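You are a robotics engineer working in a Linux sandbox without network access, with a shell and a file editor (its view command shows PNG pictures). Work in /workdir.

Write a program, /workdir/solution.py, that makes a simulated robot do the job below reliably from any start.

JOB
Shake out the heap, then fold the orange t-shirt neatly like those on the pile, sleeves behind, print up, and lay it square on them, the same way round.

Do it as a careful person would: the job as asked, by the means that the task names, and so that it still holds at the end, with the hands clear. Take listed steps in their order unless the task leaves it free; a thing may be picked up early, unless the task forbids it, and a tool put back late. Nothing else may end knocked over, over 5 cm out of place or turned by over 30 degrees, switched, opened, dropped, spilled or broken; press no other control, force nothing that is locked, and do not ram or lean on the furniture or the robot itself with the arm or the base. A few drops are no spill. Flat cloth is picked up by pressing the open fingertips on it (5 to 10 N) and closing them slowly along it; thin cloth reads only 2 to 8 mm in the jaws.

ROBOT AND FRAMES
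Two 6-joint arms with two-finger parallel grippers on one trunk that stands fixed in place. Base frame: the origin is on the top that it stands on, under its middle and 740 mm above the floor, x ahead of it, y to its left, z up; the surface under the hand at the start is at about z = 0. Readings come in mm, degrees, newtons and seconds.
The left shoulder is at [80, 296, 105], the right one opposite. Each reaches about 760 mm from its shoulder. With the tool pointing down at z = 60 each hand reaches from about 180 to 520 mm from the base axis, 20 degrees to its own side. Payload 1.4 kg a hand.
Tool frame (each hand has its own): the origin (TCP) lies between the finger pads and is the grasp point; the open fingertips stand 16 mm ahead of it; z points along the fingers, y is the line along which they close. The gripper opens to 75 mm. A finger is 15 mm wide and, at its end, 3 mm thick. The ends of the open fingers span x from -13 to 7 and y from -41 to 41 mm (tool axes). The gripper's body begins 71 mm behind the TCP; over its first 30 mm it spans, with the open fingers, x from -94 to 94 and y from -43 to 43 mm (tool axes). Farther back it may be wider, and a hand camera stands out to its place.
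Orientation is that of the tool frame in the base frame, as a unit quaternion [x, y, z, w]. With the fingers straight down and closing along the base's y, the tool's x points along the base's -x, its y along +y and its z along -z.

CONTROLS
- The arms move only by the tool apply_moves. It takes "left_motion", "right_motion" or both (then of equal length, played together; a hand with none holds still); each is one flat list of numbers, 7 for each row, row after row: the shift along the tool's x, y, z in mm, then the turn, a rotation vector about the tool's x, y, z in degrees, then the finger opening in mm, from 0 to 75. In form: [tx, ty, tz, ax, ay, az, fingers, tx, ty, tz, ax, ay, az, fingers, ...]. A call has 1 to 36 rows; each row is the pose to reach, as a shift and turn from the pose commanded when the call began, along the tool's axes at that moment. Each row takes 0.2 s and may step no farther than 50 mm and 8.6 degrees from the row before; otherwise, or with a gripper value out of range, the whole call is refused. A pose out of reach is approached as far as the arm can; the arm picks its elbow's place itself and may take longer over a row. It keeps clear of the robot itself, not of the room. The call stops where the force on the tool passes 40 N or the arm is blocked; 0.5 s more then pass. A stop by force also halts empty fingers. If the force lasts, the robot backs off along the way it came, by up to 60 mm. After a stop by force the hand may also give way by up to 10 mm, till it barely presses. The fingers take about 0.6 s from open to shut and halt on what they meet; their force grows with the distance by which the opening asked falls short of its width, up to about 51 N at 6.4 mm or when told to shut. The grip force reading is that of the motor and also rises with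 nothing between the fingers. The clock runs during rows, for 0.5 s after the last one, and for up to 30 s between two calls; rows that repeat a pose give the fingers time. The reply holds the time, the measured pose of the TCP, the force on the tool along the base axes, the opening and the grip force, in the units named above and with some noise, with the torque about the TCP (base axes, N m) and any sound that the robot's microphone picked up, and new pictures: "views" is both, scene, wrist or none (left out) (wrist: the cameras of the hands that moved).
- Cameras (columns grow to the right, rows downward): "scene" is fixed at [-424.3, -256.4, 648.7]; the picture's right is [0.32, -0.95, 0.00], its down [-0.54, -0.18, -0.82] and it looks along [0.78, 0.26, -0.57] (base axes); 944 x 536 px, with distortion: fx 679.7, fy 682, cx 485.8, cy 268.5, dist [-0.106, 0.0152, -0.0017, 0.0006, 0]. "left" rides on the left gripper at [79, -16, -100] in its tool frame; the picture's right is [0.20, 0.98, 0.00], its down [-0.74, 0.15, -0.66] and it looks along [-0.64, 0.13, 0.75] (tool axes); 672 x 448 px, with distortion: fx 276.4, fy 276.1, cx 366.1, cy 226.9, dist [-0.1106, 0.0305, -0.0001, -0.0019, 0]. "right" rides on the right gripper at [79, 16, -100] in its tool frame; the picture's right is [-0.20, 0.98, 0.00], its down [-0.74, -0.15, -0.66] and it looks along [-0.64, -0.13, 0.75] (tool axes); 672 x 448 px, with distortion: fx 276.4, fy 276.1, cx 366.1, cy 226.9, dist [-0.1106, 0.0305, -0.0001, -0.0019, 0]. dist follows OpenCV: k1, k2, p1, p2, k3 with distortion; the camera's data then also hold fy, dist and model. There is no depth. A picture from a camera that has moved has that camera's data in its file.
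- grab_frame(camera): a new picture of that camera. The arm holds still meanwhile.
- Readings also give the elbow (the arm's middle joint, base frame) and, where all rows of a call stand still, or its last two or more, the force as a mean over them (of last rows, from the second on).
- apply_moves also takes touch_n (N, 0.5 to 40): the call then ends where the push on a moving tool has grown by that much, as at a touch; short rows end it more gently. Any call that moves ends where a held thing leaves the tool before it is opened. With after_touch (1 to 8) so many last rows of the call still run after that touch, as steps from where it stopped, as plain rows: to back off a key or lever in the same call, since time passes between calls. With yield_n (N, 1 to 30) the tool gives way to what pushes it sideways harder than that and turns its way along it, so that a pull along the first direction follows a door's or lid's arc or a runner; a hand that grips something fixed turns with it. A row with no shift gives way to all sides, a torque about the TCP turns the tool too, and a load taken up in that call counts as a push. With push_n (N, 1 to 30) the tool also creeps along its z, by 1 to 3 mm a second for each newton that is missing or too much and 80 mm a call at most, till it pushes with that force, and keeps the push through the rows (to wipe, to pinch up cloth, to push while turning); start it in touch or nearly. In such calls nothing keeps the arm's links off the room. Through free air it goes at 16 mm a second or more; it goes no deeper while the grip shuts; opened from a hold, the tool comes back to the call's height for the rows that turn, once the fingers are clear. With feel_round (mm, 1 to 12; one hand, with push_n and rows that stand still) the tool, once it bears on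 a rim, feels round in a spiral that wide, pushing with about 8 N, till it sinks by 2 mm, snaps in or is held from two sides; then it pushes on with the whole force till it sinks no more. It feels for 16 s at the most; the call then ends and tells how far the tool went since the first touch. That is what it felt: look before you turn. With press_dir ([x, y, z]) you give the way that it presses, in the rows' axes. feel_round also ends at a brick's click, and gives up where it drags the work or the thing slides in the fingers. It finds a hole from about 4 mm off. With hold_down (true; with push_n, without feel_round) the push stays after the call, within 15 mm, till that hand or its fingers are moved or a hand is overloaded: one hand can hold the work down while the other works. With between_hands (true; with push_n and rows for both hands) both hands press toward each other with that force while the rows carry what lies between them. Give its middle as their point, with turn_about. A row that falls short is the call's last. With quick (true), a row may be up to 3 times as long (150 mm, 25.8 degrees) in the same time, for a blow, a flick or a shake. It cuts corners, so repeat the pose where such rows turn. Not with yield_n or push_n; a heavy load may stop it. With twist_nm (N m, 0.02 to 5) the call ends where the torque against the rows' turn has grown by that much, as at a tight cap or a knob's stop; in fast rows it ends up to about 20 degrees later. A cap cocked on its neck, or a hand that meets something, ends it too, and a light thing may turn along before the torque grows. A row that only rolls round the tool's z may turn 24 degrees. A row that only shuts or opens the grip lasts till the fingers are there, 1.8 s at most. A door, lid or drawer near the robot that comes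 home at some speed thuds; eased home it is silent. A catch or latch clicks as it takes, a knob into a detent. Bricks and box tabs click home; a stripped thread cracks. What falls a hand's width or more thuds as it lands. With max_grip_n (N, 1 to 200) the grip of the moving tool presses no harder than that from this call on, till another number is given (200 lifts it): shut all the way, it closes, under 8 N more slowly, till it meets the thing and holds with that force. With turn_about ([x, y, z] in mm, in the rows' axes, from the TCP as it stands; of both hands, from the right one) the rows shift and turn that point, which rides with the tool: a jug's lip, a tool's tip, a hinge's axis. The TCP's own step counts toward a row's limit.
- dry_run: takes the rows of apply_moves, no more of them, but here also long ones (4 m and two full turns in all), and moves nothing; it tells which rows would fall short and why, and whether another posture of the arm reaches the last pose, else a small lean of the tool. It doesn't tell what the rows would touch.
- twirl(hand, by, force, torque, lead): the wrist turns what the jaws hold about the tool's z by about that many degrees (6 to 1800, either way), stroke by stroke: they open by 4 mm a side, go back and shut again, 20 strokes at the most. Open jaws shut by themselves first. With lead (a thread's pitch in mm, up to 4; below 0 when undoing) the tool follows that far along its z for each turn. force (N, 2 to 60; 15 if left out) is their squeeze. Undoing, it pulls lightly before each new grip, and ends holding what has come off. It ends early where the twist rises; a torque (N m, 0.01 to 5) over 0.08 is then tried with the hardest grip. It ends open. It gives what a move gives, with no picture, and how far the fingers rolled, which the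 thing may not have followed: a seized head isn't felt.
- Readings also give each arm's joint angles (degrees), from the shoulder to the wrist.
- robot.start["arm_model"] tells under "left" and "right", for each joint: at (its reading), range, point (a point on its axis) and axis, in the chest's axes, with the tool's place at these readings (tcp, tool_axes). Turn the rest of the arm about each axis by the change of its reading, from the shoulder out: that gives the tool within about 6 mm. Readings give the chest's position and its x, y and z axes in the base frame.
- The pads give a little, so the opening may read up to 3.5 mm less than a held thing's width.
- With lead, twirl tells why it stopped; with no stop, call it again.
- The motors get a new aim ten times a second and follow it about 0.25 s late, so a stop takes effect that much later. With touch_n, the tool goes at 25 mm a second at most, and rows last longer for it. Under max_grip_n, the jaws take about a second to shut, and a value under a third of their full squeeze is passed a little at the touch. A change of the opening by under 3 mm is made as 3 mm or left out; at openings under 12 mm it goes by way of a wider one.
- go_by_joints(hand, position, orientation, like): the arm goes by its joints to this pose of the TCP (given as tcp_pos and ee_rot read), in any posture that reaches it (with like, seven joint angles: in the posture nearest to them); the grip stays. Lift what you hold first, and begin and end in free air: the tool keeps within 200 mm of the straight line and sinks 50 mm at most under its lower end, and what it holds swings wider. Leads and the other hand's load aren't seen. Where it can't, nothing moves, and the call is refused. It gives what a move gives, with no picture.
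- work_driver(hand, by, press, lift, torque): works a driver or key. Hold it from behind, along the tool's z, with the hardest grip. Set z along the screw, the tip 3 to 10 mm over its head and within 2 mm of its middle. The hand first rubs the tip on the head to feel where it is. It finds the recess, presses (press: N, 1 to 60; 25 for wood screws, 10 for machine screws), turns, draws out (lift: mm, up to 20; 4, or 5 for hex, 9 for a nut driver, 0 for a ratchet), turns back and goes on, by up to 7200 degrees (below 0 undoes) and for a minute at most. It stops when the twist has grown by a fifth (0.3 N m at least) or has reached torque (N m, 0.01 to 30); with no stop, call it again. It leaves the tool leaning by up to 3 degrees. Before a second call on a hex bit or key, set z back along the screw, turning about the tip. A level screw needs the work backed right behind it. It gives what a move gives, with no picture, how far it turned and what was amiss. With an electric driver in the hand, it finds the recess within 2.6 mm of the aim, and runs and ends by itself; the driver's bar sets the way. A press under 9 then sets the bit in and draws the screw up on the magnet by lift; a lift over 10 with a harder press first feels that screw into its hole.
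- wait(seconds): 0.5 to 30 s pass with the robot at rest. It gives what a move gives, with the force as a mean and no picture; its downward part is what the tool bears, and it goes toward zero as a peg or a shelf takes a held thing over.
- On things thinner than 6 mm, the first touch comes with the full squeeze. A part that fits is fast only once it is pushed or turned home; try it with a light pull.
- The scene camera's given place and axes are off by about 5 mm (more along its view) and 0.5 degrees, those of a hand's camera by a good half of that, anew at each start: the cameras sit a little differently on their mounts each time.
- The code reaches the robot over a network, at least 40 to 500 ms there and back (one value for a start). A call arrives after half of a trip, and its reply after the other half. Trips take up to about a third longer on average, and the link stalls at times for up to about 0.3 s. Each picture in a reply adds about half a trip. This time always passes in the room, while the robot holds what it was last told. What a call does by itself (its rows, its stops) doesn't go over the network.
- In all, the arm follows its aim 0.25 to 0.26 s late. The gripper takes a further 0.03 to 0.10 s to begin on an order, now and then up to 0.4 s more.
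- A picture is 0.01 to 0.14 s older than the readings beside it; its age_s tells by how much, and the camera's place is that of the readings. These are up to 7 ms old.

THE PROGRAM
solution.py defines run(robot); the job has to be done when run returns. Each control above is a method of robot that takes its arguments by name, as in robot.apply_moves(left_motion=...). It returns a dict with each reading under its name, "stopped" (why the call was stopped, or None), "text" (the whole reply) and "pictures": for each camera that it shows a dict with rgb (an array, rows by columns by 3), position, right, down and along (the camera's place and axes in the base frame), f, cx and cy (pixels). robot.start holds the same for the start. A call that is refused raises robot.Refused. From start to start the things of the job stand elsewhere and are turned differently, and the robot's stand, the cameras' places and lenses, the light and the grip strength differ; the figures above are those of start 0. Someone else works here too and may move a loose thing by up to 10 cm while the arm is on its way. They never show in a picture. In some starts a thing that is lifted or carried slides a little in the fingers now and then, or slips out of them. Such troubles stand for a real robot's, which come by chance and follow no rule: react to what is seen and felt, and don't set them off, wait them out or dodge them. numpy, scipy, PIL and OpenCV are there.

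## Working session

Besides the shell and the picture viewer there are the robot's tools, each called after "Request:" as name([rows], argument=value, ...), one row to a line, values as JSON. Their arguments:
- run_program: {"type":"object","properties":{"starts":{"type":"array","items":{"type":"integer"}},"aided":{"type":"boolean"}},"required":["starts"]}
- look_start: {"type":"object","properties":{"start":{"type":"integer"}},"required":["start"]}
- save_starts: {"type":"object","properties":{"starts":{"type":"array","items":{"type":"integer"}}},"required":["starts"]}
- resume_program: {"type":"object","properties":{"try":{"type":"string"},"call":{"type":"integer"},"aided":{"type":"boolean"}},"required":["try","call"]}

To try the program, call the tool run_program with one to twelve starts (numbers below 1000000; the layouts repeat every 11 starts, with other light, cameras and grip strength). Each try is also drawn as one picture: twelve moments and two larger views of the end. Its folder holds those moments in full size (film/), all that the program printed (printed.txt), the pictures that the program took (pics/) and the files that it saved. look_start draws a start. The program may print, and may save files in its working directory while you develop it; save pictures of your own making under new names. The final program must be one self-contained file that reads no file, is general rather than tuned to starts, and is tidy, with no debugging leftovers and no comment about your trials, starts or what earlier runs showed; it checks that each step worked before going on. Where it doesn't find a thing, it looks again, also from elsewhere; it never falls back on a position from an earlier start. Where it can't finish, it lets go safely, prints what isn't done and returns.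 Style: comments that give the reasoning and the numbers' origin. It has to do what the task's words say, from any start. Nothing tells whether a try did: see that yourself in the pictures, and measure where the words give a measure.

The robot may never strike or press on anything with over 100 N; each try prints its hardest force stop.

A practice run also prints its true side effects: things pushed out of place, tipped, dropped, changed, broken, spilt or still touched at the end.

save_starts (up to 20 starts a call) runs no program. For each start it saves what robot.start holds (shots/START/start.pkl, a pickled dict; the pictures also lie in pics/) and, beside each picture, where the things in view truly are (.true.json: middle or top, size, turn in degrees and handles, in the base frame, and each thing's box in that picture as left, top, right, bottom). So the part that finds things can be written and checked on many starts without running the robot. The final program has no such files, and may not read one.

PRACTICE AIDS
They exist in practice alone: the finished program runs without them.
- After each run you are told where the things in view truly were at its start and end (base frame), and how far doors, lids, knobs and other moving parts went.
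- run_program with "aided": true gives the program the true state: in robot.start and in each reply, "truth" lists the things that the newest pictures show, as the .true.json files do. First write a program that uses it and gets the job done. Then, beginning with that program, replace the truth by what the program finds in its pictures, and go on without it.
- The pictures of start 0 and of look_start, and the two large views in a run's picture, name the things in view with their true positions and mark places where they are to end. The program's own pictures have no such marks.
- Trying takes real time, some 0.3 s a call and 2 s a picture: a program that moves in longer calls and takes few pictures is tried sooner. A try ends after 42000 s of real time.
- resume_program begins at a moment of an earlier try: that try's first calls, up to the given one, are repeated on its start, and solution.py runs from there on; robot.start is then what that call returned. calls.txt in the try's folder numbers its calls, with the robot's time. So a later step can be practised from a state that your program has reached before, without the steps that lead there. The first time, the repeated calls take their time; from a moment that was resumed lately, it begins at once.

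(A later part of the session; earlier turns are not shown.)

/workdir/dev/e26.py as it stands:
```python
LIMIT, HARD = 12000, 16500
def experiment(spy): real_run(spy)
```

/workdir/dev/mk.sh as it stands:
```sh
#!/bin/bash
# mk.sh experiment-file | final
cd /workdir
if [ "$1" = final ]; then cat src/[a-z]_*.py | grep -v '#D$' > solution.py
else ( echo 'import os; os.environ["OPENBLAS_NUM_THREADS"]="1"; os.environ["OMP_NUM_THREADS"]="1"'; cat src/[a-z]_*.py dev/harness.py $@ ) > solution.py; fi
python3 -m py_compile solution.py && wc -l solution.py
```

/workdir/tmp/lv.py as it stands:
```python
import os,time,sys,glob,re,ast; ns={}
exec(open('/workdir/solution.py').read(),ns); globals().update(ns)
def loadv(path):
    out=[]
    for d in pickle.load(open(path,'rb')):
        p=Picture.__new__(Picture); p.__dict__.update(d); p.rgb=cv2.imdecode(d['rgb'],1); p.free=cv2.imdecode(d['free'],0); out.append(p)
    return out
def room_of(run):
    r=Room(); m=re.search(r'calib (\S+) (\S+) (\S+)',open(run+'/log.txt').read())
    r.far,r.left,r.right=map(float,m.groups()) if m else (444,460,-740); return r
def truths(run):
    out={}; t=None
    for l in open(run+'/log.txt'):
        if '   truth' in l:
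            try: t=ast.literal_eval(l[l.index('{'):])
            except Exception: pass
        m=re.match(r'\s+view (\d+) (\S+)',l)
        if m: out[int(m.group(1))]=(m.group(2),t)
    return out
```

```bash
cd /workdir; cat src/e_spread.py src/f_pile.py
```

```text
# ---------------------------------------------------------------- shaking out

# The shirt, measured lying flat (mm): its body's width, and from the collar's tips to the print's middle.
BODY, PRINT_DOWN = 280.0, 126.0
PATIENCE = 1800.0           # seconds after which the shirt is not taken up again: some eighty handlings


class Flat:
    """What is seen of the hem, and of the yoke at the other end if the shirt lies open.

    Where the collar's way is `known` from how the shirt was laid, less is asked of the yoke."""

    def __init__(self, sight, known=None):
        self.sight = sight
        self.hem, self.down, self.hem_width, misfit = sight.hem()
        # A hem with a corner folded in is narrower; so are many other edges, and it has to fit better.
        self.hem_misfit = misfit + 1.4 * (self.hem_width < 232)
        self.open = self.face_up = self.tidy = False
        if sight.area < 72000:
            return
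        # The whole print covers 4000 mm2; a pleat may hide much of it.
        (emblem, area), found = sight.emblem(), []
        ways = direction(heading(Box(sight, direction(0)).up) + np.arange(0, 360, 90)).T
        # A flat yoke fits to 2 or 3 mm and a crumpled one to 4 or more; without a hem across from it, it must fit well.
        trials = [(way, 2.6) for way in ways] + [(self.down, 3.2 if area > 500 else 3.7)] * int(misfit < 4.6)
        if known is not None and sight.area > 76500:
            trials.append((self.down if misfit < 4.6 and self.down @ known < -0.9 else -known, 4.8))
        for down, limit in trials:
            for side in (1, -1):            # either shoulder may be tucked under
                top, up, off = sight.yoke(-down, YOKE[side * YOKE[:, 1] <= 70])
                hem = sight.border(sight.centre, down)
                print_fits = area <= 500 or np.linalg.norm(top - PRINT_DOWN * up - emblem) < 45 + 25 * (area < 2900)
                if off < limit and (top - hem) @ up > 270 and print_fits and abs((top - sight.centre) @ left_of(down)) < 85:
                    found.append((off - limit, off, top, up, hem, down))
        if found:
            _, off, self.top, self.up, self.hem, self.down = min(found, key=lambda f: f[0])
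            self.open, self.face_up = True, area > 500
            self.tidy = area > 2900 and off < 3.7 and self.hem_misfit < 4.3
            log('  flat: yoke %.1f print %.0f up %s length %.0f' % (_, area, self.face_up, (self.top - self.hem) @ self.up))  #D

    def at_shoulder(self, across):
        """A place to pinch on the shoulder, so far to the left of the collar's middle, if the cloth reaches there."""
        start, out = self.top - 100 * self.up, np.sign(across) * left_of(self.up)
        room = (self.sight.border(start, out) - start) @ out - 14
        return self.sight.border(start + min(abs(across), room) * out, self.up) - 20 * self.up

    def at_hem(self, across):
        """A place to pinch on the hem, so far to the same side, as measured from that side's edge."""
        out = -np.sign(across) * left_of(self.down)
        edge = self.sight.border(self.hem - 50 * self.down, out)
        return self.sight.border(edge - (BODY / 2 - abs(across)) * out, self.down) - 18 * self.down


class Spreader(Hands):
    """Gets from a heap to a shirt that lies flat and print up."""

    def best_grasps(self, grasps, turning=0.0):
        """The grasps, with either hand turned a little where it can't otherwise get there."""
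        found = []
        for turns in sorted(itertools.product((0, 35, -35), repeat=len(grasps)), key=np.count_nonzero):
            tried = {h: (spot, closing + t) for (h, (spot, closing)), t in zip(grasps.items(), turns)}
            found.append((self.pinch_postures(tried, turning)[1] + 50 * np.count_nonzero(turns), tried))
            if found[-1][0] < 150:
                break
        return min(found, key=lambda f: f[0])

    def within_reach(self, spot):
        """The nearest place that is clear of the mast and of the wall."""
        return np.array([np.clip(spot[0], 100, self.room.far - 42), spot[1]])

    def corner_grasp(self, sight, corner):
        way = sight.inward(corner)
        return self.within_reach(corner + (17 + 9 * self.misses) * way), heading(way) + 90

    def pair(self, grasps):
        return dict(zip(HANDS, sorted(grasps, key=lambda g: -g[0][1])))

    def floor(self, spot):
        """The height of what lies under the cloth here; None where that changes too near for a pinch."""
        return 0.0

    def take(self, sight, point):
        """Pinches the shirt at the outline's point nearest to this one that a hand can get at. Returns that hand."""
        for corner in [point] + sorted(sight.outline[::12], key=lambda p: np.linalg.norm(p - point)):
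            spot, closing = self.corner_grasp(sight, corner)
            if self.floor(spot) is None or sight.grid.read(sight.depth, spot[None]) < 4:
                continue
            for h in sorted(HANDS, key=lambda h: -SIDE[h] * spot[1]):
                cost, grasp = self.best_grasps({h: (spot, closing)})
                if cost < 200:
                    show(sight, 'take', [spot], spy=self.robot)  #D
                    self.pinch(grasp, hover=90, floor=self.floor(spot))
                    return h
        raise Trouble("no hand can get at the shirt")

    def spread_by(self, sight, pairs, lengthwise):
        """Draws the shirt taut by the first pair of corners within reach, and lays it down with the rest trailing.

        If they prove no farther apart than the hem's, it is laid `lengthwise` if that is wanted. Returns how it was laid."""
        grasps = min((self.best_grasps(self.pair([self.corner_grasp(sight, c) for c in corners])) for corners in pairs),
                     key=lambda f: max(f[0], 300))[1]
        show(sight, 'spread', [g[0] for g in grasps.values()], spy=self.robot)  #D
        self.pinch(grasps, opening=38)
        line = Line(self)
        line.hang(290, 370, 445)
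        log('span', line.span)  #D
        if lengthwise and 215 < line.span < BODY + 8:
            self.go(line.at((280, 0), 400))
            self.lay_lengthwise(line)
            return "lengthwise"
        x, far = np.interp(line.span, [260, 440], [135, 185]), self.room.far - 50       # a long line has to clear the arms' feet
        line.lay([(far, 370), (far, 300), (x + 10, 90), (x, 14)])
        return "spread"

    def hang_by_hem(self, flat):
        """The same face stays up if the left hand takes the first grasp; that is wanted if it is the print's."""
        grasps = [(self.within_reach(flat.at_hem(across)), heading(flat.down)) for across in (-118, 118)]
        found = [self.best_grasps(dict(zip(HANDS, order))) + (order is grasps,) for order in (grasps, grasps[::-1])
                 if order[0][0][1] > order[1][0][1] - 120]
        grasps = min(found, key=lambda f: f[0] + 400 * (flat.open and f[2] != flat.face_up))[1]
        show(flat.sight, 'hem', [g[0] for g in grasps.values()], spy=self.robot)  #D
        self.pinch(grasps, opening=36)
        line = Line(self)
        line.hang(280, 400, BODY + 5)
        log('span', line.span)  #D
        return line

    def lay_lengthwise(self, line):
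        """Shakes the shirt as it hangs by one end, and lays it away from the robot.

        It is longer than the table is deep, so a pleat below the print takes up the rest."""
        self.shake(HANDS, 1)
        length, near, far = 365.0, 122.0, self.room.far - 62
        back = (length - 5 - (far - near)) / 2          # the pleat is three layers thick
        turn_at = near + 0.6 * length
        line.lay([(near, length), (near + 60, length - 60), (turn_at, 0.4 * length),
                  (turn_at - back, 0.4 * length - back), (far, 10)])

    def side_grasps(self, flat, at_shoulder, at_hem):
        """The cost, the grasps and the turn for hanging the shirt by a line along it, so far from its middle."""
        side = SIDE[self.lead]
        closing, turning = heading(flat.up) + 90, wrap(90 * side - heading(flat.up))
        grasps = {self.lead: (self.within_reach(flat.at_shoulder(side * at_shoulder)), closing),
                  OTHER[self.lead]: (self.within_reach(flat.at_hem(side * at_hem)), closing)}
        return *self.best_grasps(grasps, turning), turning

    def lay_crosswise(self, flat, at_shoulder, at_hem):
        """Hangs the shirt by a line along it, and lays it down turned over.

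        It is laid away from the robot with its collar to the leading hand's side, and what lay beyond the line ends on top."""
        side, (_, grasps, turning) = SIDE[self.lead], self.side_grasps(flat, at_shoulder, at_hem)
        show(flat.sight, 'side%d' % at_shoulder, [g[0] for g in grasps.values()], [flat.top + YOKE @ [flat.up, left_of(flat.up)]], spy=self.robot); log('cost', _)  #D
        self.pinch(grasps, opening=34, turning=turning)
        line, depth = Line(self), BODY / 2 + at_shoulder
        line.hang(320, depth + 100, 362)
        log('span', line.span)  #D
        self.shake(HANDS, 1, 60)
        # The lower sleeve hangs 70 mm below the body and has to land nearer to the robot than a hand can come at
        # that height, or the body is laid on it. So it is flung there, and then the hem's end comes in as well.
        line.fling(line.at((147, -8 * side), depth + 72, 90 + 9 * side), line.at((148, -8 * side), depth + 2, 90 - 4 * side),
                   line.at((self.room.far - 67, -8 * side), 10))
        self.crosswise = True

    def trailing_corners(self, sight, done):
        """The pairs of corners on the wall's side, the better one first.

        Where only one trails after a spread, or a sleeve does, the other is an end of the spread line."""
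        x, y = sight.outline.T
        ends = [sight.corner(side * y - 1000 * (x > x.min() + 110)) for side in (1, -1)]
        start = max(x.max() - 130, max(ends[0][0], ends[1][0]) + 35 if done[-1] == "spread" else 0)
        if x.max() < start + 25:
            return []
        corners = [sight.corner(sight.outline @ unit([1.2, side]) - 1000 * (x < start)) for side in (1, -1)]
        gap, tip = np.linalg.norm(corners[0] - corners[1]), max(corners, key=lambda corner: corner[0])
        # A trailing sleeve leaves a notch at the armpit; the hem's end has none.
        trailing = sight.outline[x > start].astype(np.float32)
        notch = max(cv2.pointPolygonTest(cv2.convexHull(trailing), tuple(map(float, p)), True) for p in trailing)
        log('  notch %.0f gap %.0f' % (notch, gap), 100 * sight.fill(corners))  #D
        both_trail = abs(corners[0][0] - corners[1][0]) < 95 and tip[0] - np.mean(ends, 0)[0] > 100
        hem_like = 235 < gap < 310 and notch < 17 and both_trail
        if hem_like or np.ptp(x) > 255 and gap > 150:
            return [corners]
        # A hem's corner hangs nearer to the other one than to the collar. A sleeve's, which is 205 mm from the
        # collar's farther tip, goes better with the other sleeve; but that guess is not made twice running.
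        sleeve = 190 < gap < 216 and done.count("spread") % 2 == 1
        return [[tip, end] for end in sorted(ends, key=lambda end: np.linalg.norm(end - tip), reverse=bool(sleeve))]

    def next_corners(self, flat, done):
        """The pairs of corners by which to go on: those that hung lowest, for the same line again would undo no twist."""
        sight = flat.sight
        if done[-1] == "trail":
            # Hem and sleeve lie 430 mm apart; a shirt that hung by its middle trails less far.
            ends = sight.ends()
            return [ends] * int(np.linalg.norm(ends[0] - ends[1]) > (385 if len(done) == 1 else 340))
        if done.count("spread") >= 6:
            return []
        if done[-1] == "spread" or flat.open:
            return self.trailing_corners(sight, done)
        x = sight.outline[:, 0]
        corners = [sight.corner(sight.outline @ unit([-0.6, side]) - 1000 * (x > x.min() + 150)) for side in (1, -1)]
        return [corners] * int(np.linalg.norm(corners[0] - corners[1]) > 150)

    def hem_is_next(self, flat, done):
        """Whether a hem shows by which the shirt is worth hanging. The line that was just held is straight in any case."""
        if flat.hem_misfit > (4.6 if done and done[-1] != "trail" else 3.6) or flat.sight.area < 50000:
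            return False
        near = abs(heading(flat.down)) > 110
        if done[-1:] == ["lengthwise"]:
            nearly_flat = flat.sight.area > 74000 and flat.hem_misfit < 4.2
            return done[-2:-1] != ["lengthwise"] and flat.hem_width > 250 and (near or nearly_flat)
        return not (near and done[-1:] == ["spread"])

    def shake_out(self):
        """Hanging from any point, a shirt's lowest point is a corner; held by two corners it shows others.

        That leads from corner to corner to the hem, by which the whole shirt can be laid flat."""
        done, tail = [], None           # the steps since the last new beginning, and the side that the shirt trailed to
        self.misses = 0
        while self.reply["time"] < PATIENCE:
            sight = self.find_shirt()
            last = done[-1] if done else None
            hopeful = last != "failed" and len(done) < 10
            if time.time() - T0 > LIMIT: raise SystemError('wall limit')  #D
            try:
                flat = Flat(sight, direction(90 * SIDE[self.lead]) if self.crosswise else None)
                log('  after', last, 'hem %.1f area %.0f' % (flat.hem_misfit, sight.area))  #D
                # Only these two ways of laying leave the side that is to be taken free of folds.
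                final = flat.tidy and last in ("lengthwise", "crosswise")
                across = (92, 88) if final else (128, 128)
                ready = flat.open and self.side_grasps(flat, *across)[0] < 600
                if ready and final:
                    return flat
                pairs = self.next_corners(flat, done) if done and hopeful else []
                if ready and last != "failed" and done.count("crosswise") < 6:
                    self.lay_crosswise(flat, *across)
                    done = ["crosswise"] * (done.count("crosswise") + 1)
                elif hopeful and self.hem_is_next(flat, done):
                    self.lay_lengthwise(self.hang_by_hem(flat))
                    done.append("lengthwise")
                elif pairs:
                    done.append(self.spread_by(sight, pairs, last in ("trail", "spread")))
                else:
                    out = sight.outline - sight.centre
                    merit = SIDE[tail] * out[:, 1] if last == "trail" else np.linalg.norm(out, axis=1)
                    h = self.take(sight, sight.corner(merit))
                    self.trail(h)
                    done, tail = done + ["trail"] if last == "trail" else ["trail"], OTHER[h]
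                self.misses = 0
            except Missed:
                log('MISSED')  #D
                self.misses += 1
                if self.misses > 2:
                    done, self.misses = ["failed"], 0
            except Trouble:
                log('TROUBLE', traceback.format_exc().splitlines()[-1])  #D
                tail = self.put_down()
                done = ["trail"] if tail else ["failed"]
        raise Trouble("the shirt could not be laid flat")

    def put_down(self):
        """Lays down whatever the hands still hold. Returns the side to which it trails from one hand, if it does."""
        self.anchor()
        holding = [h for h in HANDS if self.arms[h].grip == 0 and self.holds(h)]
        idle = [h for h in HANDS if h not in holding]
        if idle:
            self.move({**{h: self.raised(h, max(self.arms[h].tip()[2], 80)) for h in idle}, "grip": 30.0})
        if len(holding) == 1:
            self.move({idle[0]: PARKED, "grip": OPEN})
            try:
                self.trail(holding[0])
                return idle[0]
            except Trouble:
                self.anchor()
        if holding:
            self.move({h: self.natural(h, (240, SIDE[h] * 130), 70) for h in holding})
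            self.release(holding)
        return None


# ---------------------------------------------------------------- the pile

PILE_TOP = 41.0             # two folded shirts, from the parallax of their top
LOAD_OUTLINE = 58.0         # the height of the orange shirt's outline when it lies on them

# The pushes to choose from: the course from the pile's heading, the length, and the turn on the way.
# Two fingertips 80 mm apart can steer the pile round a radius of 130 mm; 230 mm leaves a reserve.
PUSHES = np.array([(side, length, share * min(np.degrees(length / 230), 34))
                   for side in range(0, 360, 90) for length in range(25, 400, 15) for share in np.linspace(-1, 1, 7)])

# Points round the robot's foot plates, its shoulders' columns and its mast.
FEET = np.array([[x, side * y] for side in (1, -1) for x, y in (
    (20, 400), (60, 400), (100, 400), (100, 350), (116, 300), (100, 250), (100, 200), (60, 200), (20, 200),
    (40, 40), (55, 0))], float)


def along_arcs(pose, push, share=1.0):
    """Where these shares of these pushes take a pose (x, y, heading)."""
    side, length, bend = push[..., 0], share * push[..., 1], share * push[..., 2]
    chord, course = length * np.sinc(bend / 360.0), np.radians(pose[..., 2] + side + bend / 2)
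    return np.stack([pose[..., 0] + chord * np.cos(course), pose[..., 1] + chord * np.sin(course), pose[..., 2] + bend], -1)


class Pusher(Spreader):
    """Finds the pile, and slides it over the table with the open fingertips against its lowest shirt."""

    pile = None         # its pose when it was last seen
    half = None         # half its length and width
    load = None         # once the orange shirt hides the pile: its pose less the pile's

    def floor(self, spot):
        if self.half is None:
            return 0.0
        up = direction(self.pile[2])
        outside = (np.abs([up, left_of(up)] @ (spot - self.pile[:2])) - self.half).max()
        return 0.0 if outside > 45 else PILE_TOP if outside < -25 else None

    def find_pile(self, guess):
        """Looks for the pile near the guessed pose, and then elsewhere."""
        up = direction(guess[2]) if len(guess) > 2 else None
        # A folded shirt is rounded, and its outline from above lies about two thirds up.
        colour, z = (blueness, PILE_TOP - 9) if self.load is None else (redness, LOAD_OUTLINE)
        for sight in self.search(guess[:2], z, colour):
            box = Box(sight, up)
            show_box(self, sight, box, 'pile', z)  #D
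            if box.fill > 0.8 and 140 < box.size.min() and box.size.max() < 240:
                pose = np.r_[box.centre, wrap(heading(box.up))]
                if self.load is None:
                    # The collar's low tips hardly count in the outline, which puts its middle 7 mm back.
                    self.pile, self.half = pose + xyz(7 * box.up, 0), box.size / 2 + [6, 3]
                else:
                    self.pile = pose - self.load
                return
        raise Trouble("the pile is not to be seen")

    def cramped(self, poses, sides, keep_off):
        """By how much the pile, or the hand behind it, lacks room or reach along each row of poses."""
        room, xy = self.room, poses[..., :2]
        up, course = (np.moveaxis(direction(poses[..., 2] + turned), 0, -1) for turned in (0, sides[:, None]))
        tips = xy - (self.half[sides.astype(int) // 90 % 2, None, None] + 7) * course
        # Upright, the hand's body stands 100 mm back from its fingertips, and 56 mm to each side.
        body, body_size = tips - 100 * course, 56 * np.abs(left_of(course))
        size = self.half[0] * np.abs(up) + self.half[1] * np.abs(left_of(up))
        high, low = np.maximum(xy + size, body + body_size), np.minimum(xy - size, body - body_size)
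        misses = [high[..., 0] + 12 - room.far, high[..., 1] + 15 - room.left, room.right + 15 - low[..., 1], -45 - tips[..., 0]]
        for point in np.vstack([FEET, keep_off]):
            misses.append(np.minimum(self.half[0] - np.abs(((point - xy) * up).sum(-1)),
                                     self.half[1] - np.abs(((point - xy) * left_of(up)).sum(-1))) + 6)
        radii = np.array([np.linalg.norm(tips - self.arms[h].base, axis=-1) for h in HANDS])
        return np.maximum(np.max(misses, 0).max(1), np.maximum(165 - radii, radii - 550).max(2).min(0))

    def push_postures(self, pose, push):
        """The worst cost, the hand and the postures for one push, from 22 mm short of the pile on."""
        poses = np.vstack([along_arcs(pose, np.array([push[0], -22, 0])),
                           along_arcs(pose, push, np.linspace(0, 1, 2 + int(push[1] / 60)))])
        courses, found = poses[:, 2] + push[0], []
        tips = poses[:, :2] - (self.half[int(push[0]) // 90 % 2] + 7) * direction(courses).T
        # The fingers lean toward the pile, so that only their tips touch it, and more so under the orange shirt,
        # which may overhang. Their backs slope by 20 degrees.
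        more = 0 if self.load is None else 9
        for h, (face, lean) in itertools.product(HANDS, ((180, -15 - more), (0, 35 + more))):
            outward = heading(tips[0] - self.arms[h].base)
            roll = wrap(courses[0] + face - outward)
            if abs(roll) > 135 or np.linalg.norm(tips - self.arms[h].base, axis=1).max() > 560:
                continue
            q = {OTHER[h]: PARKED, h: low_posture(h, outward, roll)}
            path, worst = [], 0.0
            for tip, course in zip(tips, courses):
                axes, upright = tool(course + face, lean), tool(course + face, lean - 15 * np.sign(lean))

                def task(tcp, now):
                    # The tips lie level and square to the course; the lean may go, but by 15 degrees at most.
                    across = now[:, :, 1] @ np.array([xyz(direction(course), 0), [0, 0, 1]]).T
                    return np.hstack([reach(xyz(tip, 10), axes, (0, 0.15, 0))(tcp, now), 200 * across,
                                      np.maximum(turn_between(upright, now)[:, 1:2] * np.sign(lean), 0)])

                q, cost = self.solve({h: task}, q)
                path, worst = path + [q], max(worst, cost)
            found.append((worst, h, path))
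        return min(found, key=lambda f: f[0], default=(np.inf, None, None))

    def plan_push(self, goal, slack, keep_off):
        """The first push of the best route of up to three, or None if none is worth it; `slack` weighs x, y and heading."""
        def miss(poses):
            return (((poses - goal) / slack) ** 2).sum(-1)

        effort = 1.6 + PUSHES[:, 1] / 500 + (PUSHES[:, 2] / 35) ** 2
        poses, spent, routes, found = self.pile[None], np.zeros(1), np.zeros((1, 0), int), []
        for depth in range(3):
            ends, costs = along_arcs(poses[:, None], PUSHES), spent[:, None] + effort
            # All first and second pushes are followed up, but only the promising last ones.
            order = np.argsort(costs + miss(ends) * (depth == 2), axis=None)[:40000 if depth == 2 else None]
            before, push = np.unravel_index(order, costs.shape)
            # The pile may start in a tight place; then it only must not get tighter.
            tight = [self.cramped(along_arcs(poses[before, None], PUSHES[push, None], shares), PUSHES[push, 0], keep_off)
                     for shares in (np.linspace(0, 1, 7), np.zeros(1))]
            free = tight[0] <= np.clip(tight[1], 0, 8 * (depth == 0)) + 1
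            poses, spent, routes = ends[before, push][free], costs[before, push][free], np.c_[routes[before], push][free]
            found += [((spent + miss(poses))[i], routes[i]) for i in np.argsort(spent + miss(poses))[:3000]]
            distinct = np.unique(np.round(poses / [14, 14, 5]), axis=0, return_index=True)[1]
            poses, spent, routes = poses[distinct], spent[distinct], routes[distinct]
        strains, least, best = {}, miss(self.pile), None

        def strain(pose, push):
            """What an awkward posture adds to the effort: as much as a further push where a clearance is 6 mm short."""
            key = tuple(np.round(np.r_[pose, push] / [25, 25, 8, 1, 40, 10]))            # near pushes fare alike
            if key not in strains and len(strains) < 150:
                cost = self.push_postures(pose, push)[0]
                strains[key] = (cost / 220) ** 2 if cost < 900 else np.inf
            return strains.get(key, np.inf)

        for cost, route in sorted(found, key=lambda f: f[0]):
            for pose, push in zip(itertools.accumulate(PUSHES[route], along_arcs, initial=self.pile), PUSHES[route]):
                cost += strain(pose, push) if cost < least else 0
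            if cost < least:
                least, best = cost, PUSHES[route[0]]
                log('  push plan', *PUSHES[route], '%.1f' % cost, len(strains))  #D
        return best

    def push(self, push):
        _, h, path = self.push_postures(self.pile, push)
        arm, course = self.arms[h], direction(self.pile[2] + push[0])

        def beside(q, way, back, z):
            return {h: (xyz(arm.tip(q)[:2] - back * way, z), arm.orientation(q)), "pace": 0.6}

        self.travel(self.postures({h: beside(path[0][h], course, 12, 130)[h]}, path[0]), OPEN)
        # The tips feel for the table and then keep 4 mm over it: the lowest shirt is 20 mm thick, with rounded sides.
        # Should they come down on its edge, they try farther back.
        for back in (6, 30):
            stopped = self.move(*[beside(path[0][h], course, back, z) for z in (40, 14)],
                                {**beside(path[0][h], course, back, -4), "rows": 2})
            level = arm.tip(self.joints(h))[2]
            log('level', level)  #D
            if not stopped and level < 12:
                self.move(*[{**beside(q[h], course, 0, level + 4), "pace": 0.35} for q in path])
                break
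            self.anchor()
        shots(self, 'push')  #D
        self.anchor()
        self.go(*[beside(arm.q, direction(heading(course) + push[2]), 24, z) for z in (max(arm.tip()[2], 16), 130)])

    def slide(self, goal, slack, keep_off=np.zeros((0, 2))):
        """Slides the pile to the goal, and looks after each push where it has got to. Returns the mm and degrees left."""
        for _ in range(9):
            goal = np.array([*goal[:2], self.pile[2] + wrap(goal[2] - self.pile[2])])
            push = self.plan_push(goal, slack, keep_off) if np.linalg.norm((self.pile - goal) / slack) > 1.5 else None
            if push is None:
                break
            log('  expect', along_arcs(self.pile, push))  #D
            self.push(push)
            self.find_pile(along_arcs(self.pile, push))
        log('SLID', self.pile, 'goal', goal)  #D
        return np.linalg.norm((self.pile - goal)[:2]), abs(wrap(self.pile[2] - goal[2]))
```

```bash
cd /workdir; cat tmp/t104.py; cat tmp/t100.py; cat tmp/t81.py; cat dev/dig.sh; nproc; cd runs; ../dev/dig.sh 036_start79 | head -80
```

```text
from lv import *
ns['show_box']=lambda *a,**k: None; ns['log']=lambda *a: None
for run in sorted(glob.glob('/workdir/runs/03[56]_*')):
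    L=open(run+'/log.txt').read().splitlines(); room=room_of(run); loaded=False
    for i,l in enumerate(L):
        m=re.match(r'  view (\d+) packet',l)
        if not m: continue
        v=int(m.group(1)); h=re.match(r'packet \[ *(\S+) +(\S+) *\] (\S+)',L[i-1]); c=np.array([float(h.group(1)),float(h.group(2))])
        ps=loadv(run+'/v%02d.pkl'%v); onp=ps[0].hand==ps[1].hand and abs(c[1])>160 and abs(ps[0].place[1])>175 if len(ps)>1 else False
        s=Sight(ps,room,58,Grid((c[0]-260,c[0]+260),(c[1]-260,c[1]+260),2.0)) if onp else Sight(ps,room,20)
        b=Box(s,direction(float(h.group(3)))); e,a=s.emblem()
        if e is None: print(run[-11:],v,'no print'); continue
        fr=np.array([b.up,left_of(b.up)]); o=(s.outline-b.centre)@fr.T; e=fr@(e-b.centre)
        tips=[o[(sg*o[:,1]>20)&(sg*o[:,1]<75),0].max()-e[0] for sg in (1,-1)]
        mean=[np.mean([ (s.border(b.centre+t*sg*fr[1],b.up)-b.centre)@b.up for t in range(0,60,6)])-e[0] for sg in (1,-1)]
        print(run[-11:],v,'pile' if onp else '    ','tips',np.round(tips),'mean',np.round(mean),'print',np.round(e),'area',a,'size',np.round(b.size))
import sys,glob,re,cv2,numpy as np
tiles=[]
for d in sys.argv[2:]:
    fs=sorted(glob.glob('runs/%s/v*.jpg'%d))
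    for i,f in enumerate(fs):
        if f.endswith('_half.jpg') and i+1<len(fs) and fs[i+1].endswith('packet.jpg'):
            a=cv2.imread(f)[30:290,330:570]; 
            ims=[cv2.resize(a,(240,260))]
            for g in fs[i+1:i+3]:
                b=cv2.imread(g)
                ims.append(b[70:330,150:410] if g.endswith('packet.jpg') else np.zeros((260,260,3),np.uint8))
            while len(ims)<3: ims.append(np.zeros((260,260,3),np.uint8))
            t=np.hstack(ims); cv2.putText(t,d[:3]+d[9:]+' '+f.split('/')[-1][:3],(2,14),0,.5,(0,255,255),1); tiles.append(t)
while len(tiles)%3: tiles.append(np.zeros_like(tiles[0]))
cv2.imwrite(sys.argv[1],cv2.resize(np.vstack([np.hstack(tiles[i:i+3]) for i in range(0,len(tiles),3)]),None,fx=.87,fy=.87,interpolation=cv2.INTER_AREA))
from lv import *
from fake import Fake
def worker(run,st):
    f=Fake(ns,0); spy=Spy(f); ns['SPY']=spy; w=Worker(spy)
    room,arms,w.wood,w.eyes,w.lead=pickle.load(open('/workdir/runs/%s/state.pkl'%run,'rb')); w.room.__dict__.update(room); f.room=w.room
    for h in HANDS:
        for k in ('offset','shift','mount_turn','mount_shift'): setattr(w.arms[h],k,arms[h][k])
    for k in ('show','shots','show_box'): ns[k]=lambda *a,**k: None
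    ns['log']=lambda *a: None if str(a[0]).startswith('#') else print('   ',*a,flush=True)
    return w,f
if __name__=='__main__':
    w,f=worker('035_start70',70)
    print({h:w.arms[h].offset for h in HANDS})
    for v in (7,9):
        s=Sight(loadv('/workdir/runs/035_start70/v%02d.pkl'%v),w.room); fl=Flat(s)
        c,g,t=w.side_grasps(fl,128,128); q,c=w.pinch_postures(g,t); print(g,c,q)
        for kind in ('read_pose','true_pose'):
            B={h:getattr(w.arms[h],kind)(q[h])[2][0] for h in HANDS}; r=w.arms['left'].radii
            d=np.linalg.norm(B['left'][:,None]-B['right'],axis=-1)-r[:,None]-r
            print(kind,[(int(i),int(j),round(d[i,j])) for i,j in zip(*np.unravel_index(np.argsort(d,axis=None)[:6],d.shape))])
        print({h:w.arms[h].true_pose(q[h])[2][0].round() for h in HANDS})
#!/bin/bash
for d in "$@"; do echo "== $d: $(grep -E '^#[0-9]+ .*wall=' $d/log.txt | tail -1 | grep -oE 't=[0-9.]+ wall=[0-9]+')"
grep -E "^(strip|packet|REDO|TROUBLE|MISS|STACK|SLID|span|PILE)|  view|flat:" $d/log.txt | sed -E 's/^  view ([0-9]+) ([a-z0-9]+) .*/\1\2/; s/^span ([0-9]+).*/(\1)/; s/^strip half ([0-9]+).*/[h\1]/; s/^  flat: yoke ([-0-9.]+) print ([0-9]+) up (.).*/{\1 \2 \3}/; s/^(TROUBLE|REDO).*Trouble: /\1:/; s/^packet.*/P/; s/^SLID.*/SLID/' | tr '\n' ' '; echo; done
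2
== 036_start79: t=586.1 wall=7255
1pile 2take 3take 4spread (408) 5hem (253) {-2.0 0 F} 6side128 (312) 7hem (240) {-1.2 4172 T} 8side93 (328) [h92] 9strip 10fold1 [h95] 11strip 12half P 13packet P 14packet 15pile 16pile 17pile SLID P 18packet P 19packet STACK load [3.8 4.5 3. ] edges [-10.8   1.1  12.1  11.2] None [-9.5  9.5] 20pile 21pile 22pile SLID P 23packet 
```

```bash
cd /workdir; ./dev/mk.sh dev/e26.py; cd tmp; python3 t104.py; cd ..; python3 tmp/t100.py tmp/m.jpg $(cd runs; ls -d 036_*)
```

```text
2029 solution.py
035_start60 12      tips [ 98. 101.] mean [93. 92.] print [ -6. -14.] area 4072.0 size [182. 178.]
035_start60 13      tips [109. 113.] mean [106. 108.] print [-18. -10.] area 3504.0 size [181. 177.]
035_start60 17      tips [109. 113.] mean [106. 108.] print [-18. -10.] area 3560.0 size [182. 179.]
035_start60 18 pile tips [108. 102.] mean [96. 98.] print [-9. -8.] area 3736.0 size [183. 185.]
035_start60 21 pile tips [102. 102.] mean [93. 97.] print [ -8. -10.] area 4120.0 size [179. 183.]
035_start61 13      tips [110. 105.] mean [108. 104.] print [-24. -16.] area 3288.0 size [166. 177.]
035_start63 18      tips [106. 111.] mean [100. 106.] print [-12. -13.] area 3740.0 size [189. 173.]
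035_start63 19      tips [113. 117.] mean [104. 108.] print [-16. -13.] area 3476.0 size [187. 175.]
035_start64 12      tips [91. 91.] mean [81. 75.] print [ 2. -8.] area 3916.0 size [177. 165.]
035_start64 13      tips [101. 100.] mean [94. 90.] print [-9. -1.] area 3696.0 size [177. 168.]
035_start64 17      tips [101. 100.] mean [95. 91.] print [-9. -1.] area 3752.0 size [177. 168.]
035_start64 18 pile tips [111. 106.] mean [ 97. 100.] print [-11.   3.] area 3588.0 size [188. 168.]
035_start64 21 pile tips [108. 105.] mean [94. 97.] print [-9.  0.] area 3632.0 size [187. 169.]
035_start66 13      tips [110. 112.] mean [ 94. 102.] print [-9. -3.] area 3660.0 size [193. 189.]
035_start66 14      tips [116. 115.] mean [107. 110.] print [-16.  -3.] area 3476.0 size [191. 188.]
035_start66 17      tips [115. 115.] mean [106. 110.] print [-16.  -1.] area 3428.0 size [191. 190.]
035_start66 18 pile tips [108. 103.] mean [97. 97.] print [-9. -7.] area 3424.0 size [185. 190.]
035_start66 20 pile tips [104. 103.] mean [95. 97.] print [-8. -8.] area 3476.0 size [182. 190.]
035_start68 11      tips [106. 107.] mean [ 98. 101.] print [-5. -6.] area 4056.0 size [193. 169.]
035_start68 12      tips [110. 113.] mean [102. 105.] print [-12.  -5.] area 3620.0 size [189. 171.]
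035_start68 16      tips [111. 113.] mean [102. 104.] print [-12.  -6.] area 3612.0 size [189. 173.]
035_start68 17 pile tips [99. 96.] mean [92. 92.] print [-2. -0.] area 3564.0 size [184. 172.]
035_start68 21 pile tips [100.  95.] mean [93. 92.] print [-4. -3.] area 3740.0 size [182. 173.]
035_start69 18      tips [86. 97.] mean [86. 91.] print [ -8. -23.] area 2244.0 size [166. 193.]
035_start69 28      tips [ 96. 104.] mean [91. 96.] print [-12.   2.] area 3912.0 size [173. 173.]
035_start69 29      tips [114. 115.] mean [111. 112.] print [-24.   1.] area 3816.0 size [179. 177.]
035_start69 35      tips [116. 117.] mean [111. 114.] print [-25.   1.] area 3916.0 size [181. 178.]
035_start71 12      tips [118. 106.] mean [ 98. 100.] print [-13.   2.] area 3396.0 size [190. 172.]
035_start71 13      tips [121. 119.] mean [111. 113.] print [-20.   2.] area 3732.0 size [190. 179.]
035_start71 17      tips [122. 119.] mean [110. 113.] print [-20.   3.] area 3780.0 size [190. 181.]
035_start71 18 pile tips [114. 109.] mean [ 99. 103.] print [-13.   5.] area 3688.0 size [184. 186.]
035_start71 24 pile tips [112. 108.] mean [ 97. 102.] print [-12.   3.] area 3864.0 size [183. 184.]
036_start72 15      tips [113. 108.] mean [90. 93.] print [ -5. -10.] area 4184.0 size [198. 164.]
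036_start72 16      tips [109. 111.] mean [100.  99.] print [-11. -10.] area 3648.0 size [190. 168.]
036_start72 20      tips [109. 112.] mean [99. 99.] print [-11. -10.] area 3816.0 size [190. 170.]
036_start72 21 pile tips [104. 105.] mean [91. 95.] print [-7. -7.] area 3556.0 size [187. 169.]
036_start72 26 pile tips [103. 104.] mean [89. 93.] print [-7. -9.] area 3804.0 size [184. 168.]
036_start73 20      tips [112. 101.] mean [98. 95.] print [  0. -19.] area 3896.0 size [201. 197.]
036_start73 21      tips [115. 105.] mean [107. 102.] print [ -5. -21.] area 3504.0 size [202. 198.]
036_start73 25      tips [114. 104.] mean [106. 101.] print [ -5. -22.] area 3544.0 size [201. 197.]
036_start73 26 pile tips [101.  95.] mean [93. 92.] print [  1. -17.] area 3176.0 size [191. 207.]
036_start73 27 pile tips [104.  95.] mean [96. 93.] print [ -0. -17.] area 3092.0 size [192. 208.]
036_start73 28 pile tips [103.  87.] mean [91. 80.] print [  9. -16.] area 2996.0 size [203. 210.]
036_start73 29 pile tips [104.  87.] mean [92. 81.] print [  8. -17.] area 2988.0 size [204. 209.]
036_start73 30 pile tips [95. 87.] mean [91. 82.] print [ 15. -15.] area 3040.0 size [210. 207.]
036_start75 23      tips [ 95. 108.] mean [90. 96.] print [ -4. -20.] area 3696.0 size [186. 183.]
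036_start75 24      tips [103. 107.] mean [ 99. 102.] print [ -9. -12.] area 2436.0 size [185. 183.]
036_start76 26      tips [111. 109.] mean [95. 96.] print [-7. -9.] area 4200.0 size [195. 166.]
036_start76 27      tips [117. 112.] mean [106. 103.] print [-14.  -9.] area 3780.0 size [190. 166.]
036_start76 31      tips [117. 111.] mean [106. 103.] print [-13.  -9.] area 3816.0 size [190. 168.]
036_start76 32 pile tips [109. 110.] mean [93. 99.] print [-11.  -3.] area 3660.0 size [189. 174.]
036_start76 37 pile tips [113. 113.] mean [100. 104.] print [-14.  -6.] area 3984.0 size [190. 174.]
036_start77 17      tips [75. 88.] mean [71. 76.] print [ 3. -3.] area 4332.0 size [170. 172.]
036_start77 30      tips [84. 92.] mean [77. 79.] print [ 1. -8.] area 4152.0 size [172. 171.]
036_start77 31      tips [115. 109.] mean [107. 107.] print [-16.  -7.] area 3752.0 size [186. 173.]
036_start77 35      tips [115. 111.] mean [107. 108.] print [-16.  -7.] area 3860.0 size [188. 175.]
036_start77 36 pile tips [111. 112.] mean [100.  99.] print [-15.  -9.] area 3552.0 size [180. 176.]
036_start77 39 pile tips [111. 114.] mean [101. 101.] print [-16. -10.] area 3920.0 size [181. 176.]
036_start78 26      tips [113. 111.] mean [98. 99.] print [-13.  16.] area 3968.0 size [187. 172.]
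036_start78 27      tips [120. 117.] mean [110. 111.] print [-22.  11.] area 3540.0 size [183. 164.]
036_start78 30      tips [120. 117.] mean [111. 111.] print [-22.  12.] area 3600.0 size [183. 166.]
036_start78 31 pile tips [113. 115.] mean [106. 106.] print [-16.   5.] area 3424.0 size [184. 170.]
036_start78 32 pile tips [113. 115.] mean [106. 107.] print [-16.   6.] area 3296.0 size [184. 171.]
036_start78 33 pile tips [110. 107.] mean [102. 100.] print [-11.  -5.] area 3664.0 size [184. 180.]
036_start78 34 pile tips [108. 108.] mean [102. 100.] print [-11.  -5.] area 3592.0 size [184. 180.]
036_start78 35 pile tips [101. 103.] mean [96. 92.] print [ -7. -11.] area 3300.0 size [180. 183.]
036_start79 13      tips [80. 93.] mean [74. 78.] print [ 2. -0.] area 3300.0 size [173. 184.]
036_start79 14      tips [ 88. 101.] mean [83. 89.] print [-8.  0.] area 3820.0 size [172. 185.]
036_start79 18      tips [ 90. 101.] mean [83. 89.] print [-8.  1.] area 3788.0 size [173. 185.]
036_start79 19 pile tips [ 93. 110.] mean [83. 94.] print [-6. -1.] area 3656.0 size [182. 187.]
036_start79 23 pile tips [ 94. 111.] mean [84. 95.] print [-8. -4.] area 3768.0 size [181. 188.]
036_start80 14      tips [110. 103.] mean [98. 97.] print [ -6. -10.] area 4220.0 size [194. 164.]
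036_start80 15      tips [117. 119.] mean [107. 106.] print [-16.  -6.] area 3608.0 size [193. 169.]
036_start80 19      tips [118. 120.] mean [107. 106.] print [-16.  -6.] area 3628.0 size [194. 169.]
036_start80 20 pile tips [111. 107.] mean [100.  96.] print [-11.  -6.] area 3584.0 size [189. 170.]
036_start80 25 pile tips [112. 111.] mean [102. 100.] print [-12.  -7.] area 3900.0 size [191. 171.]
036_start82 22      tips [104. 106.] mean [ 97. 100.] print [-13.  -8.] area 3648.0 size [178. 164.]
036_start82 23      tips [111. 116.] mean [107. 110.] print [-21.  -9.] area 3536.0 size [177. 168.]
036_start82 27      tips [114. 116.] mean [109. 110.] print [-22.  -8.] area 3600.0 size [178. 170.]
036_start82 28 pile tips [111. 106.] mean [102.  98.] print [-16.  -9.] area 3492.0 size [177. 170.]
036_start82 32 pile tips [111. 106.] mean [102.  96.] print [-16. -10.] area 3904.0 size [176. 170.]
036_start89 20      tips [106. 111.] mean [100. 102.] print [-8. 17.] area 4012.0 size [194. 168.]
036_start89 21      tips [117. 119.] mean [111. 114.] print [-19.  12.] area 3912.0 size [191. 167.]
036_start89 24      tips [117. 121.] mean [110. 113.] print [-18.  12.] area 3816.0 size [193. 169.]
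036_start89 25      tips [114. 120.] mean [110. 113.] print [-17.  12.] area 3912.0 size [193. 169.]
036_start89 26      tips [115. 119.] mean [110. 113.] print [-17.  12.] area 4132.0 size [192. 169.]
```

View /workdir/tmp/m.jpg

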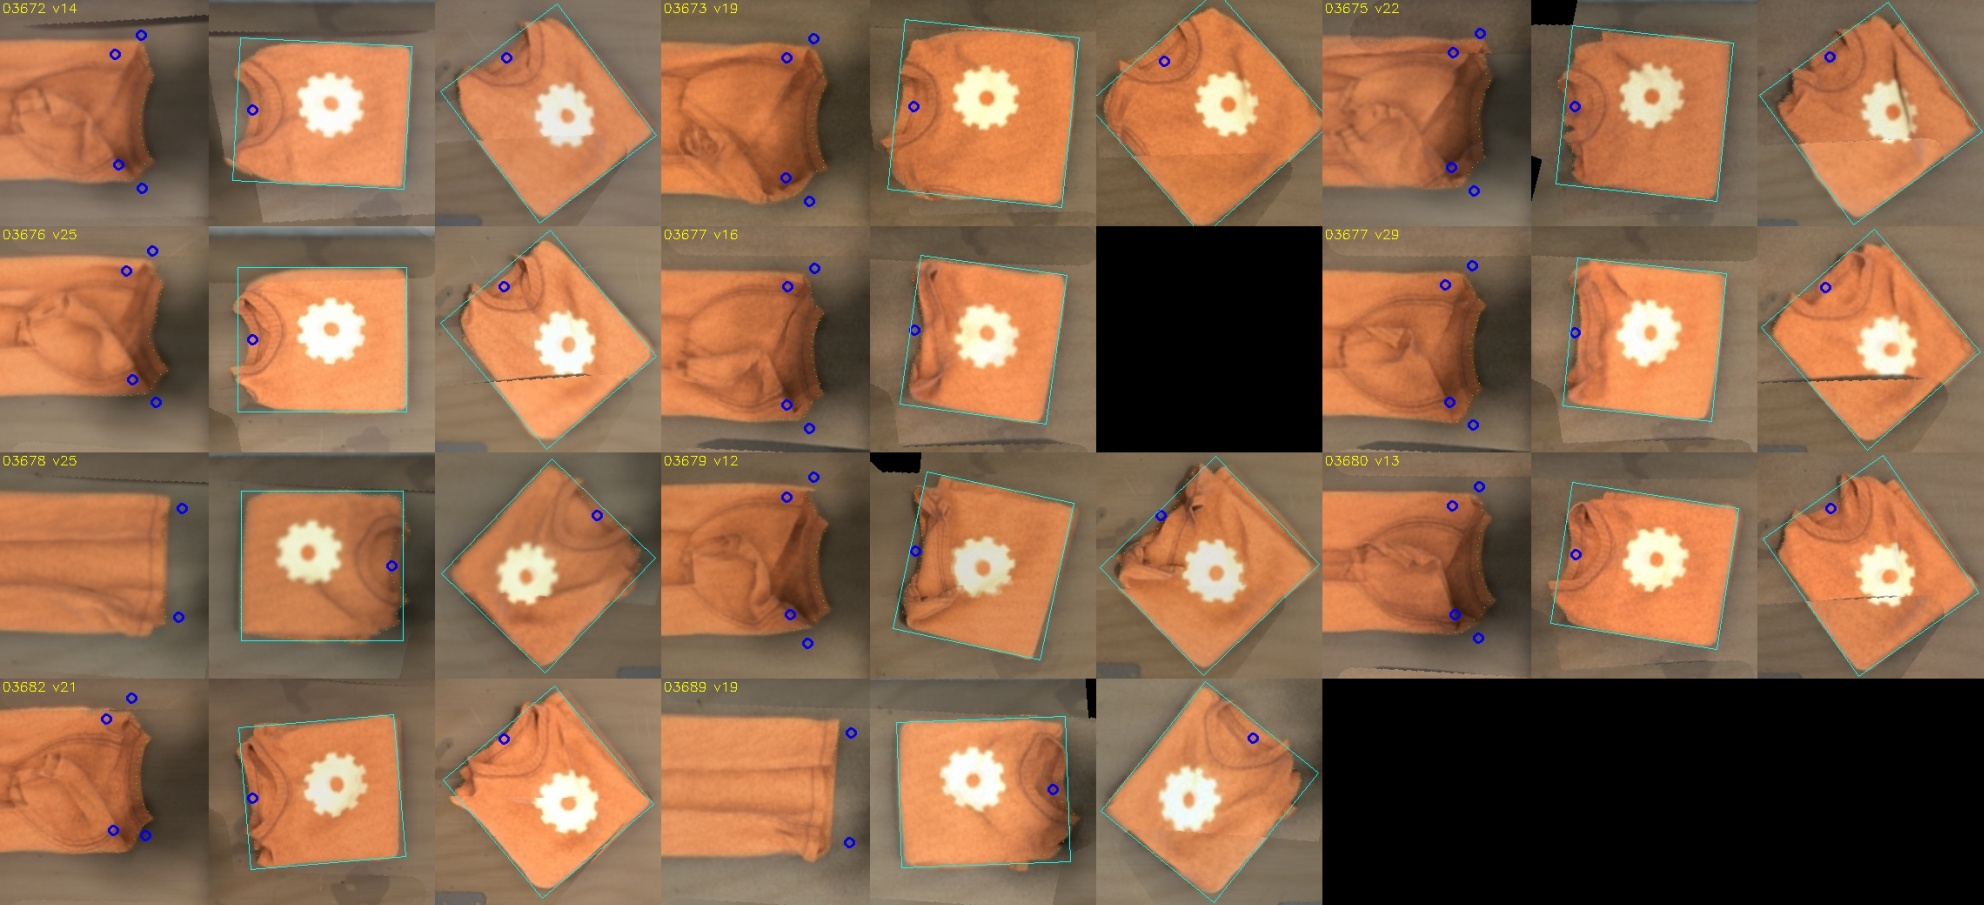

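```bash
cd /workdir/runs/036_start79; ls | head -80; ls pics | head -20; ls pics | wc -l; head -c 2500 calls.txt; echo; sed -n '138,150p' calls.txt | cut -c1-400; cat printed.txt | head -30; cat pics/$(ls pics | grep json | sed -n 10p)
```

```text
calib.pkl
calls.txt
film
film.png
h12_down_s.jpg
h15_push_s.jpg
h16_push_s.jpg
h18_over_s.jpg
h19_push_s.jpg
h20_push_s.jpg
h21_push_s.jpg
log.txt
pics
printed.txt
solution.py
state.pkl
v01.pkl
v01_pile.jpg
v02.pkl
v02_take.jpg
v03.pkl
v03_take.jpg
v04.pkl
v04_spread.jpg
v05.pkl
v05_hem.jpg
v06.pkl
v06_side128.jpg
v07.pkl
v07_hem.jpg
v08.pkl
v08_side93.jpg
v09.pkl
v09_strip.jpg
v10.pkl
v10_fold1.jpg
v11.pkl
v11_strip.jpg
v12.pkl
v12_half.jpg
v13.pkl
v13_packet.jpg
v14.pkl
v14_packet.jpg
v15.pkl
v15_pile.jpg
v16.pkl
v16_pile.jpg
v17.pkl
v17_pile.jpg
v18.pkl
v18_packet.jpg
v19.pkl
v19_packet.jpg
v20.pkl
v20_pile.jpg
v21.pkl
v21_pile.jpg
v22.pkl
v22_pile.jpg
v23.pkl
v23_packet.jpg
000_left.json
000_left.png
000_right.json
000_right.png
000_scene.json
000_scene.png
005_left.json
005_left.png
006_right.json
006_right.png
009_left.json
009_left.png
010_right.json
010_right.png
012_left.json
012_left.png
013_right.json
013_right.png
014_scene.json
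014_scene.png
120
1 0.8 s go_by_joints
2 1.7 s go_by_joints
3 5.3 s apply_moves
4 5.4 s grab_frame
5 5.6 s grab_frame
6 10.4 s apply_moves
7 10.5 s grab_frame
8 10.7 s grab_frame
9 13.7 s apply_moves
10 13.8 s grab_frame
11 14.0 s grab_frame
12 14.2 s grab_frame
13 25.0 s apply_moves
14 26.1 s wait
15 26.2 s grab_frame
16 27.7 s apply_moves
17 28.8 s wait
18 28.9 s grab_frame
19 33.5 s apply_moves
20 34.6 s wait
21 34.7 s grab_frame
22 34.9 s grab_frame
23 42.9 s apply_moves
24 44.6 s apply_moves
25 46.9 s apply_moves
26 50.8 s apply_moves
27 53.4 s apply_moves
28 58.1 s apply_moves
29 59.7 s apply_moves
30 63.5 s apply_moves
31 64.6 s wait
32 64.8 s grab_frame
33 64.9 s grab_frame
34 71.0 s apply_moves
35 73.2 s apply_moves
36 75.5 s apply_moves
37 79.5 s apply_moves
38 81.8 s apply_moves
39 86.5 s apply_moves
40 88.2 s apply_moves
41 93.1 s apply_moves
42 94.2 s wait
43 94.4 s grab_frame
44 94.5 s grab_frame
45 101.1 s apply_moves
46 102.5 s apply_moves
47 105.4 s apply_moves
48 108.1 s apply_moves
49 110.5 s apply_moves
50 111.3 s apply_moves
51 116.5 s apply_moves
52 118.2 s apply_moves
53 123.4 s apply_moves
54 124.5 s wait
55 124.6 s grab_frame
56 124.8 s grab_frame
57 125.8 s go_by_joints
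58 126.6 s go_by_joints
59 134.3 s apply_moves
60 135.8 s apply_moves
61 138.1 s apply_moves
62 141.1 s apply_moves
63 143.1 s apply_moves
64 144.0 s apply_moves
65 145.4 s apply_moves
66 153.3 s apply_moves
67 155.0 s apply_moves
68 160.8 s apply_moves
69 161.9 s wait
70 162.0 s grab_frame
71 162.2 s grab_frame
72 163.2 s go_by_joints
73 164.0 s go_by_joints
74 169.3 s apply_moves
75 170.6 s apply_moves
76 172.1 s apply_moves
77 174.4 s apply_moves
78 178.9 s apply_moves
79 182.9 s apply_moves
80 183.8 s apply_moves
81 185.3 s apply_moves
82 189.3 s apply_moves
83 191.0 s apply_moves
84 196.6 s apply_moves
85 197.7 s wait
86 197.8 s grab_frame
87 198.0 s grab_frame
88 199.0 s go_by_joints
89 199.8 s go_by_joints
90 205.3 s apply_moves
91 206.3 s apply_moves
92 207.8 s apply_moves
93 210.3 s apply_moves
94 214.9 s apply_moves
95 216.7 s apply_moves
96 217.5 s apply_moves
97 219.0 s apply_moves
98 227.1 s apply_moves
99 228.8 s apply_moves
100 234.6 s apply_moves
101 235.7 s wait
102 235.8 s grab_frame
103 236.0 s grab_frame
104 237.0 s go_by_joints
105 237.8 s go_by_joints
106 242.4 s apply_moves
107 243.4 s apply_moves
108 244.9 s apply_moves
109 247.2 s apply_moves
110 251.5 s apply_moves
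111 254.6 s apply_moves
112 255.4 s apply_moves
113 256.9 s apply_moves
114 260.9 s apply_mov
138 321.0 s apply_moves
139 322.1 s wait
140 322.2 s grab_frame
141 322.4 s grab_frame
142 326.3 s apply_moves
143 327.4 s wait
144 327.5 s grab_frame
145 332.8 s apply_moves
146 333.6 s apply_moves
147 335.0 s apply_moves
148 336.4 s apply_moves
149 338.9 s apply_moves
150 341.8 s apply_moves
{"position": [-335.3, -219.8, 753.5], "right": [0.306, -0.952, 0.0], "down": [-0.6806, -0.2187, -0.6992], "along": [0.6657, 0.214, -0.7149], "f": 679.7, "cx": 485.8, "cy": 268.5, "fy": 682.0, "dist": [-0.106, 0.0152, -0.0017, 0.0006, 0], "model": "radial", "age_s": 0.055}
```

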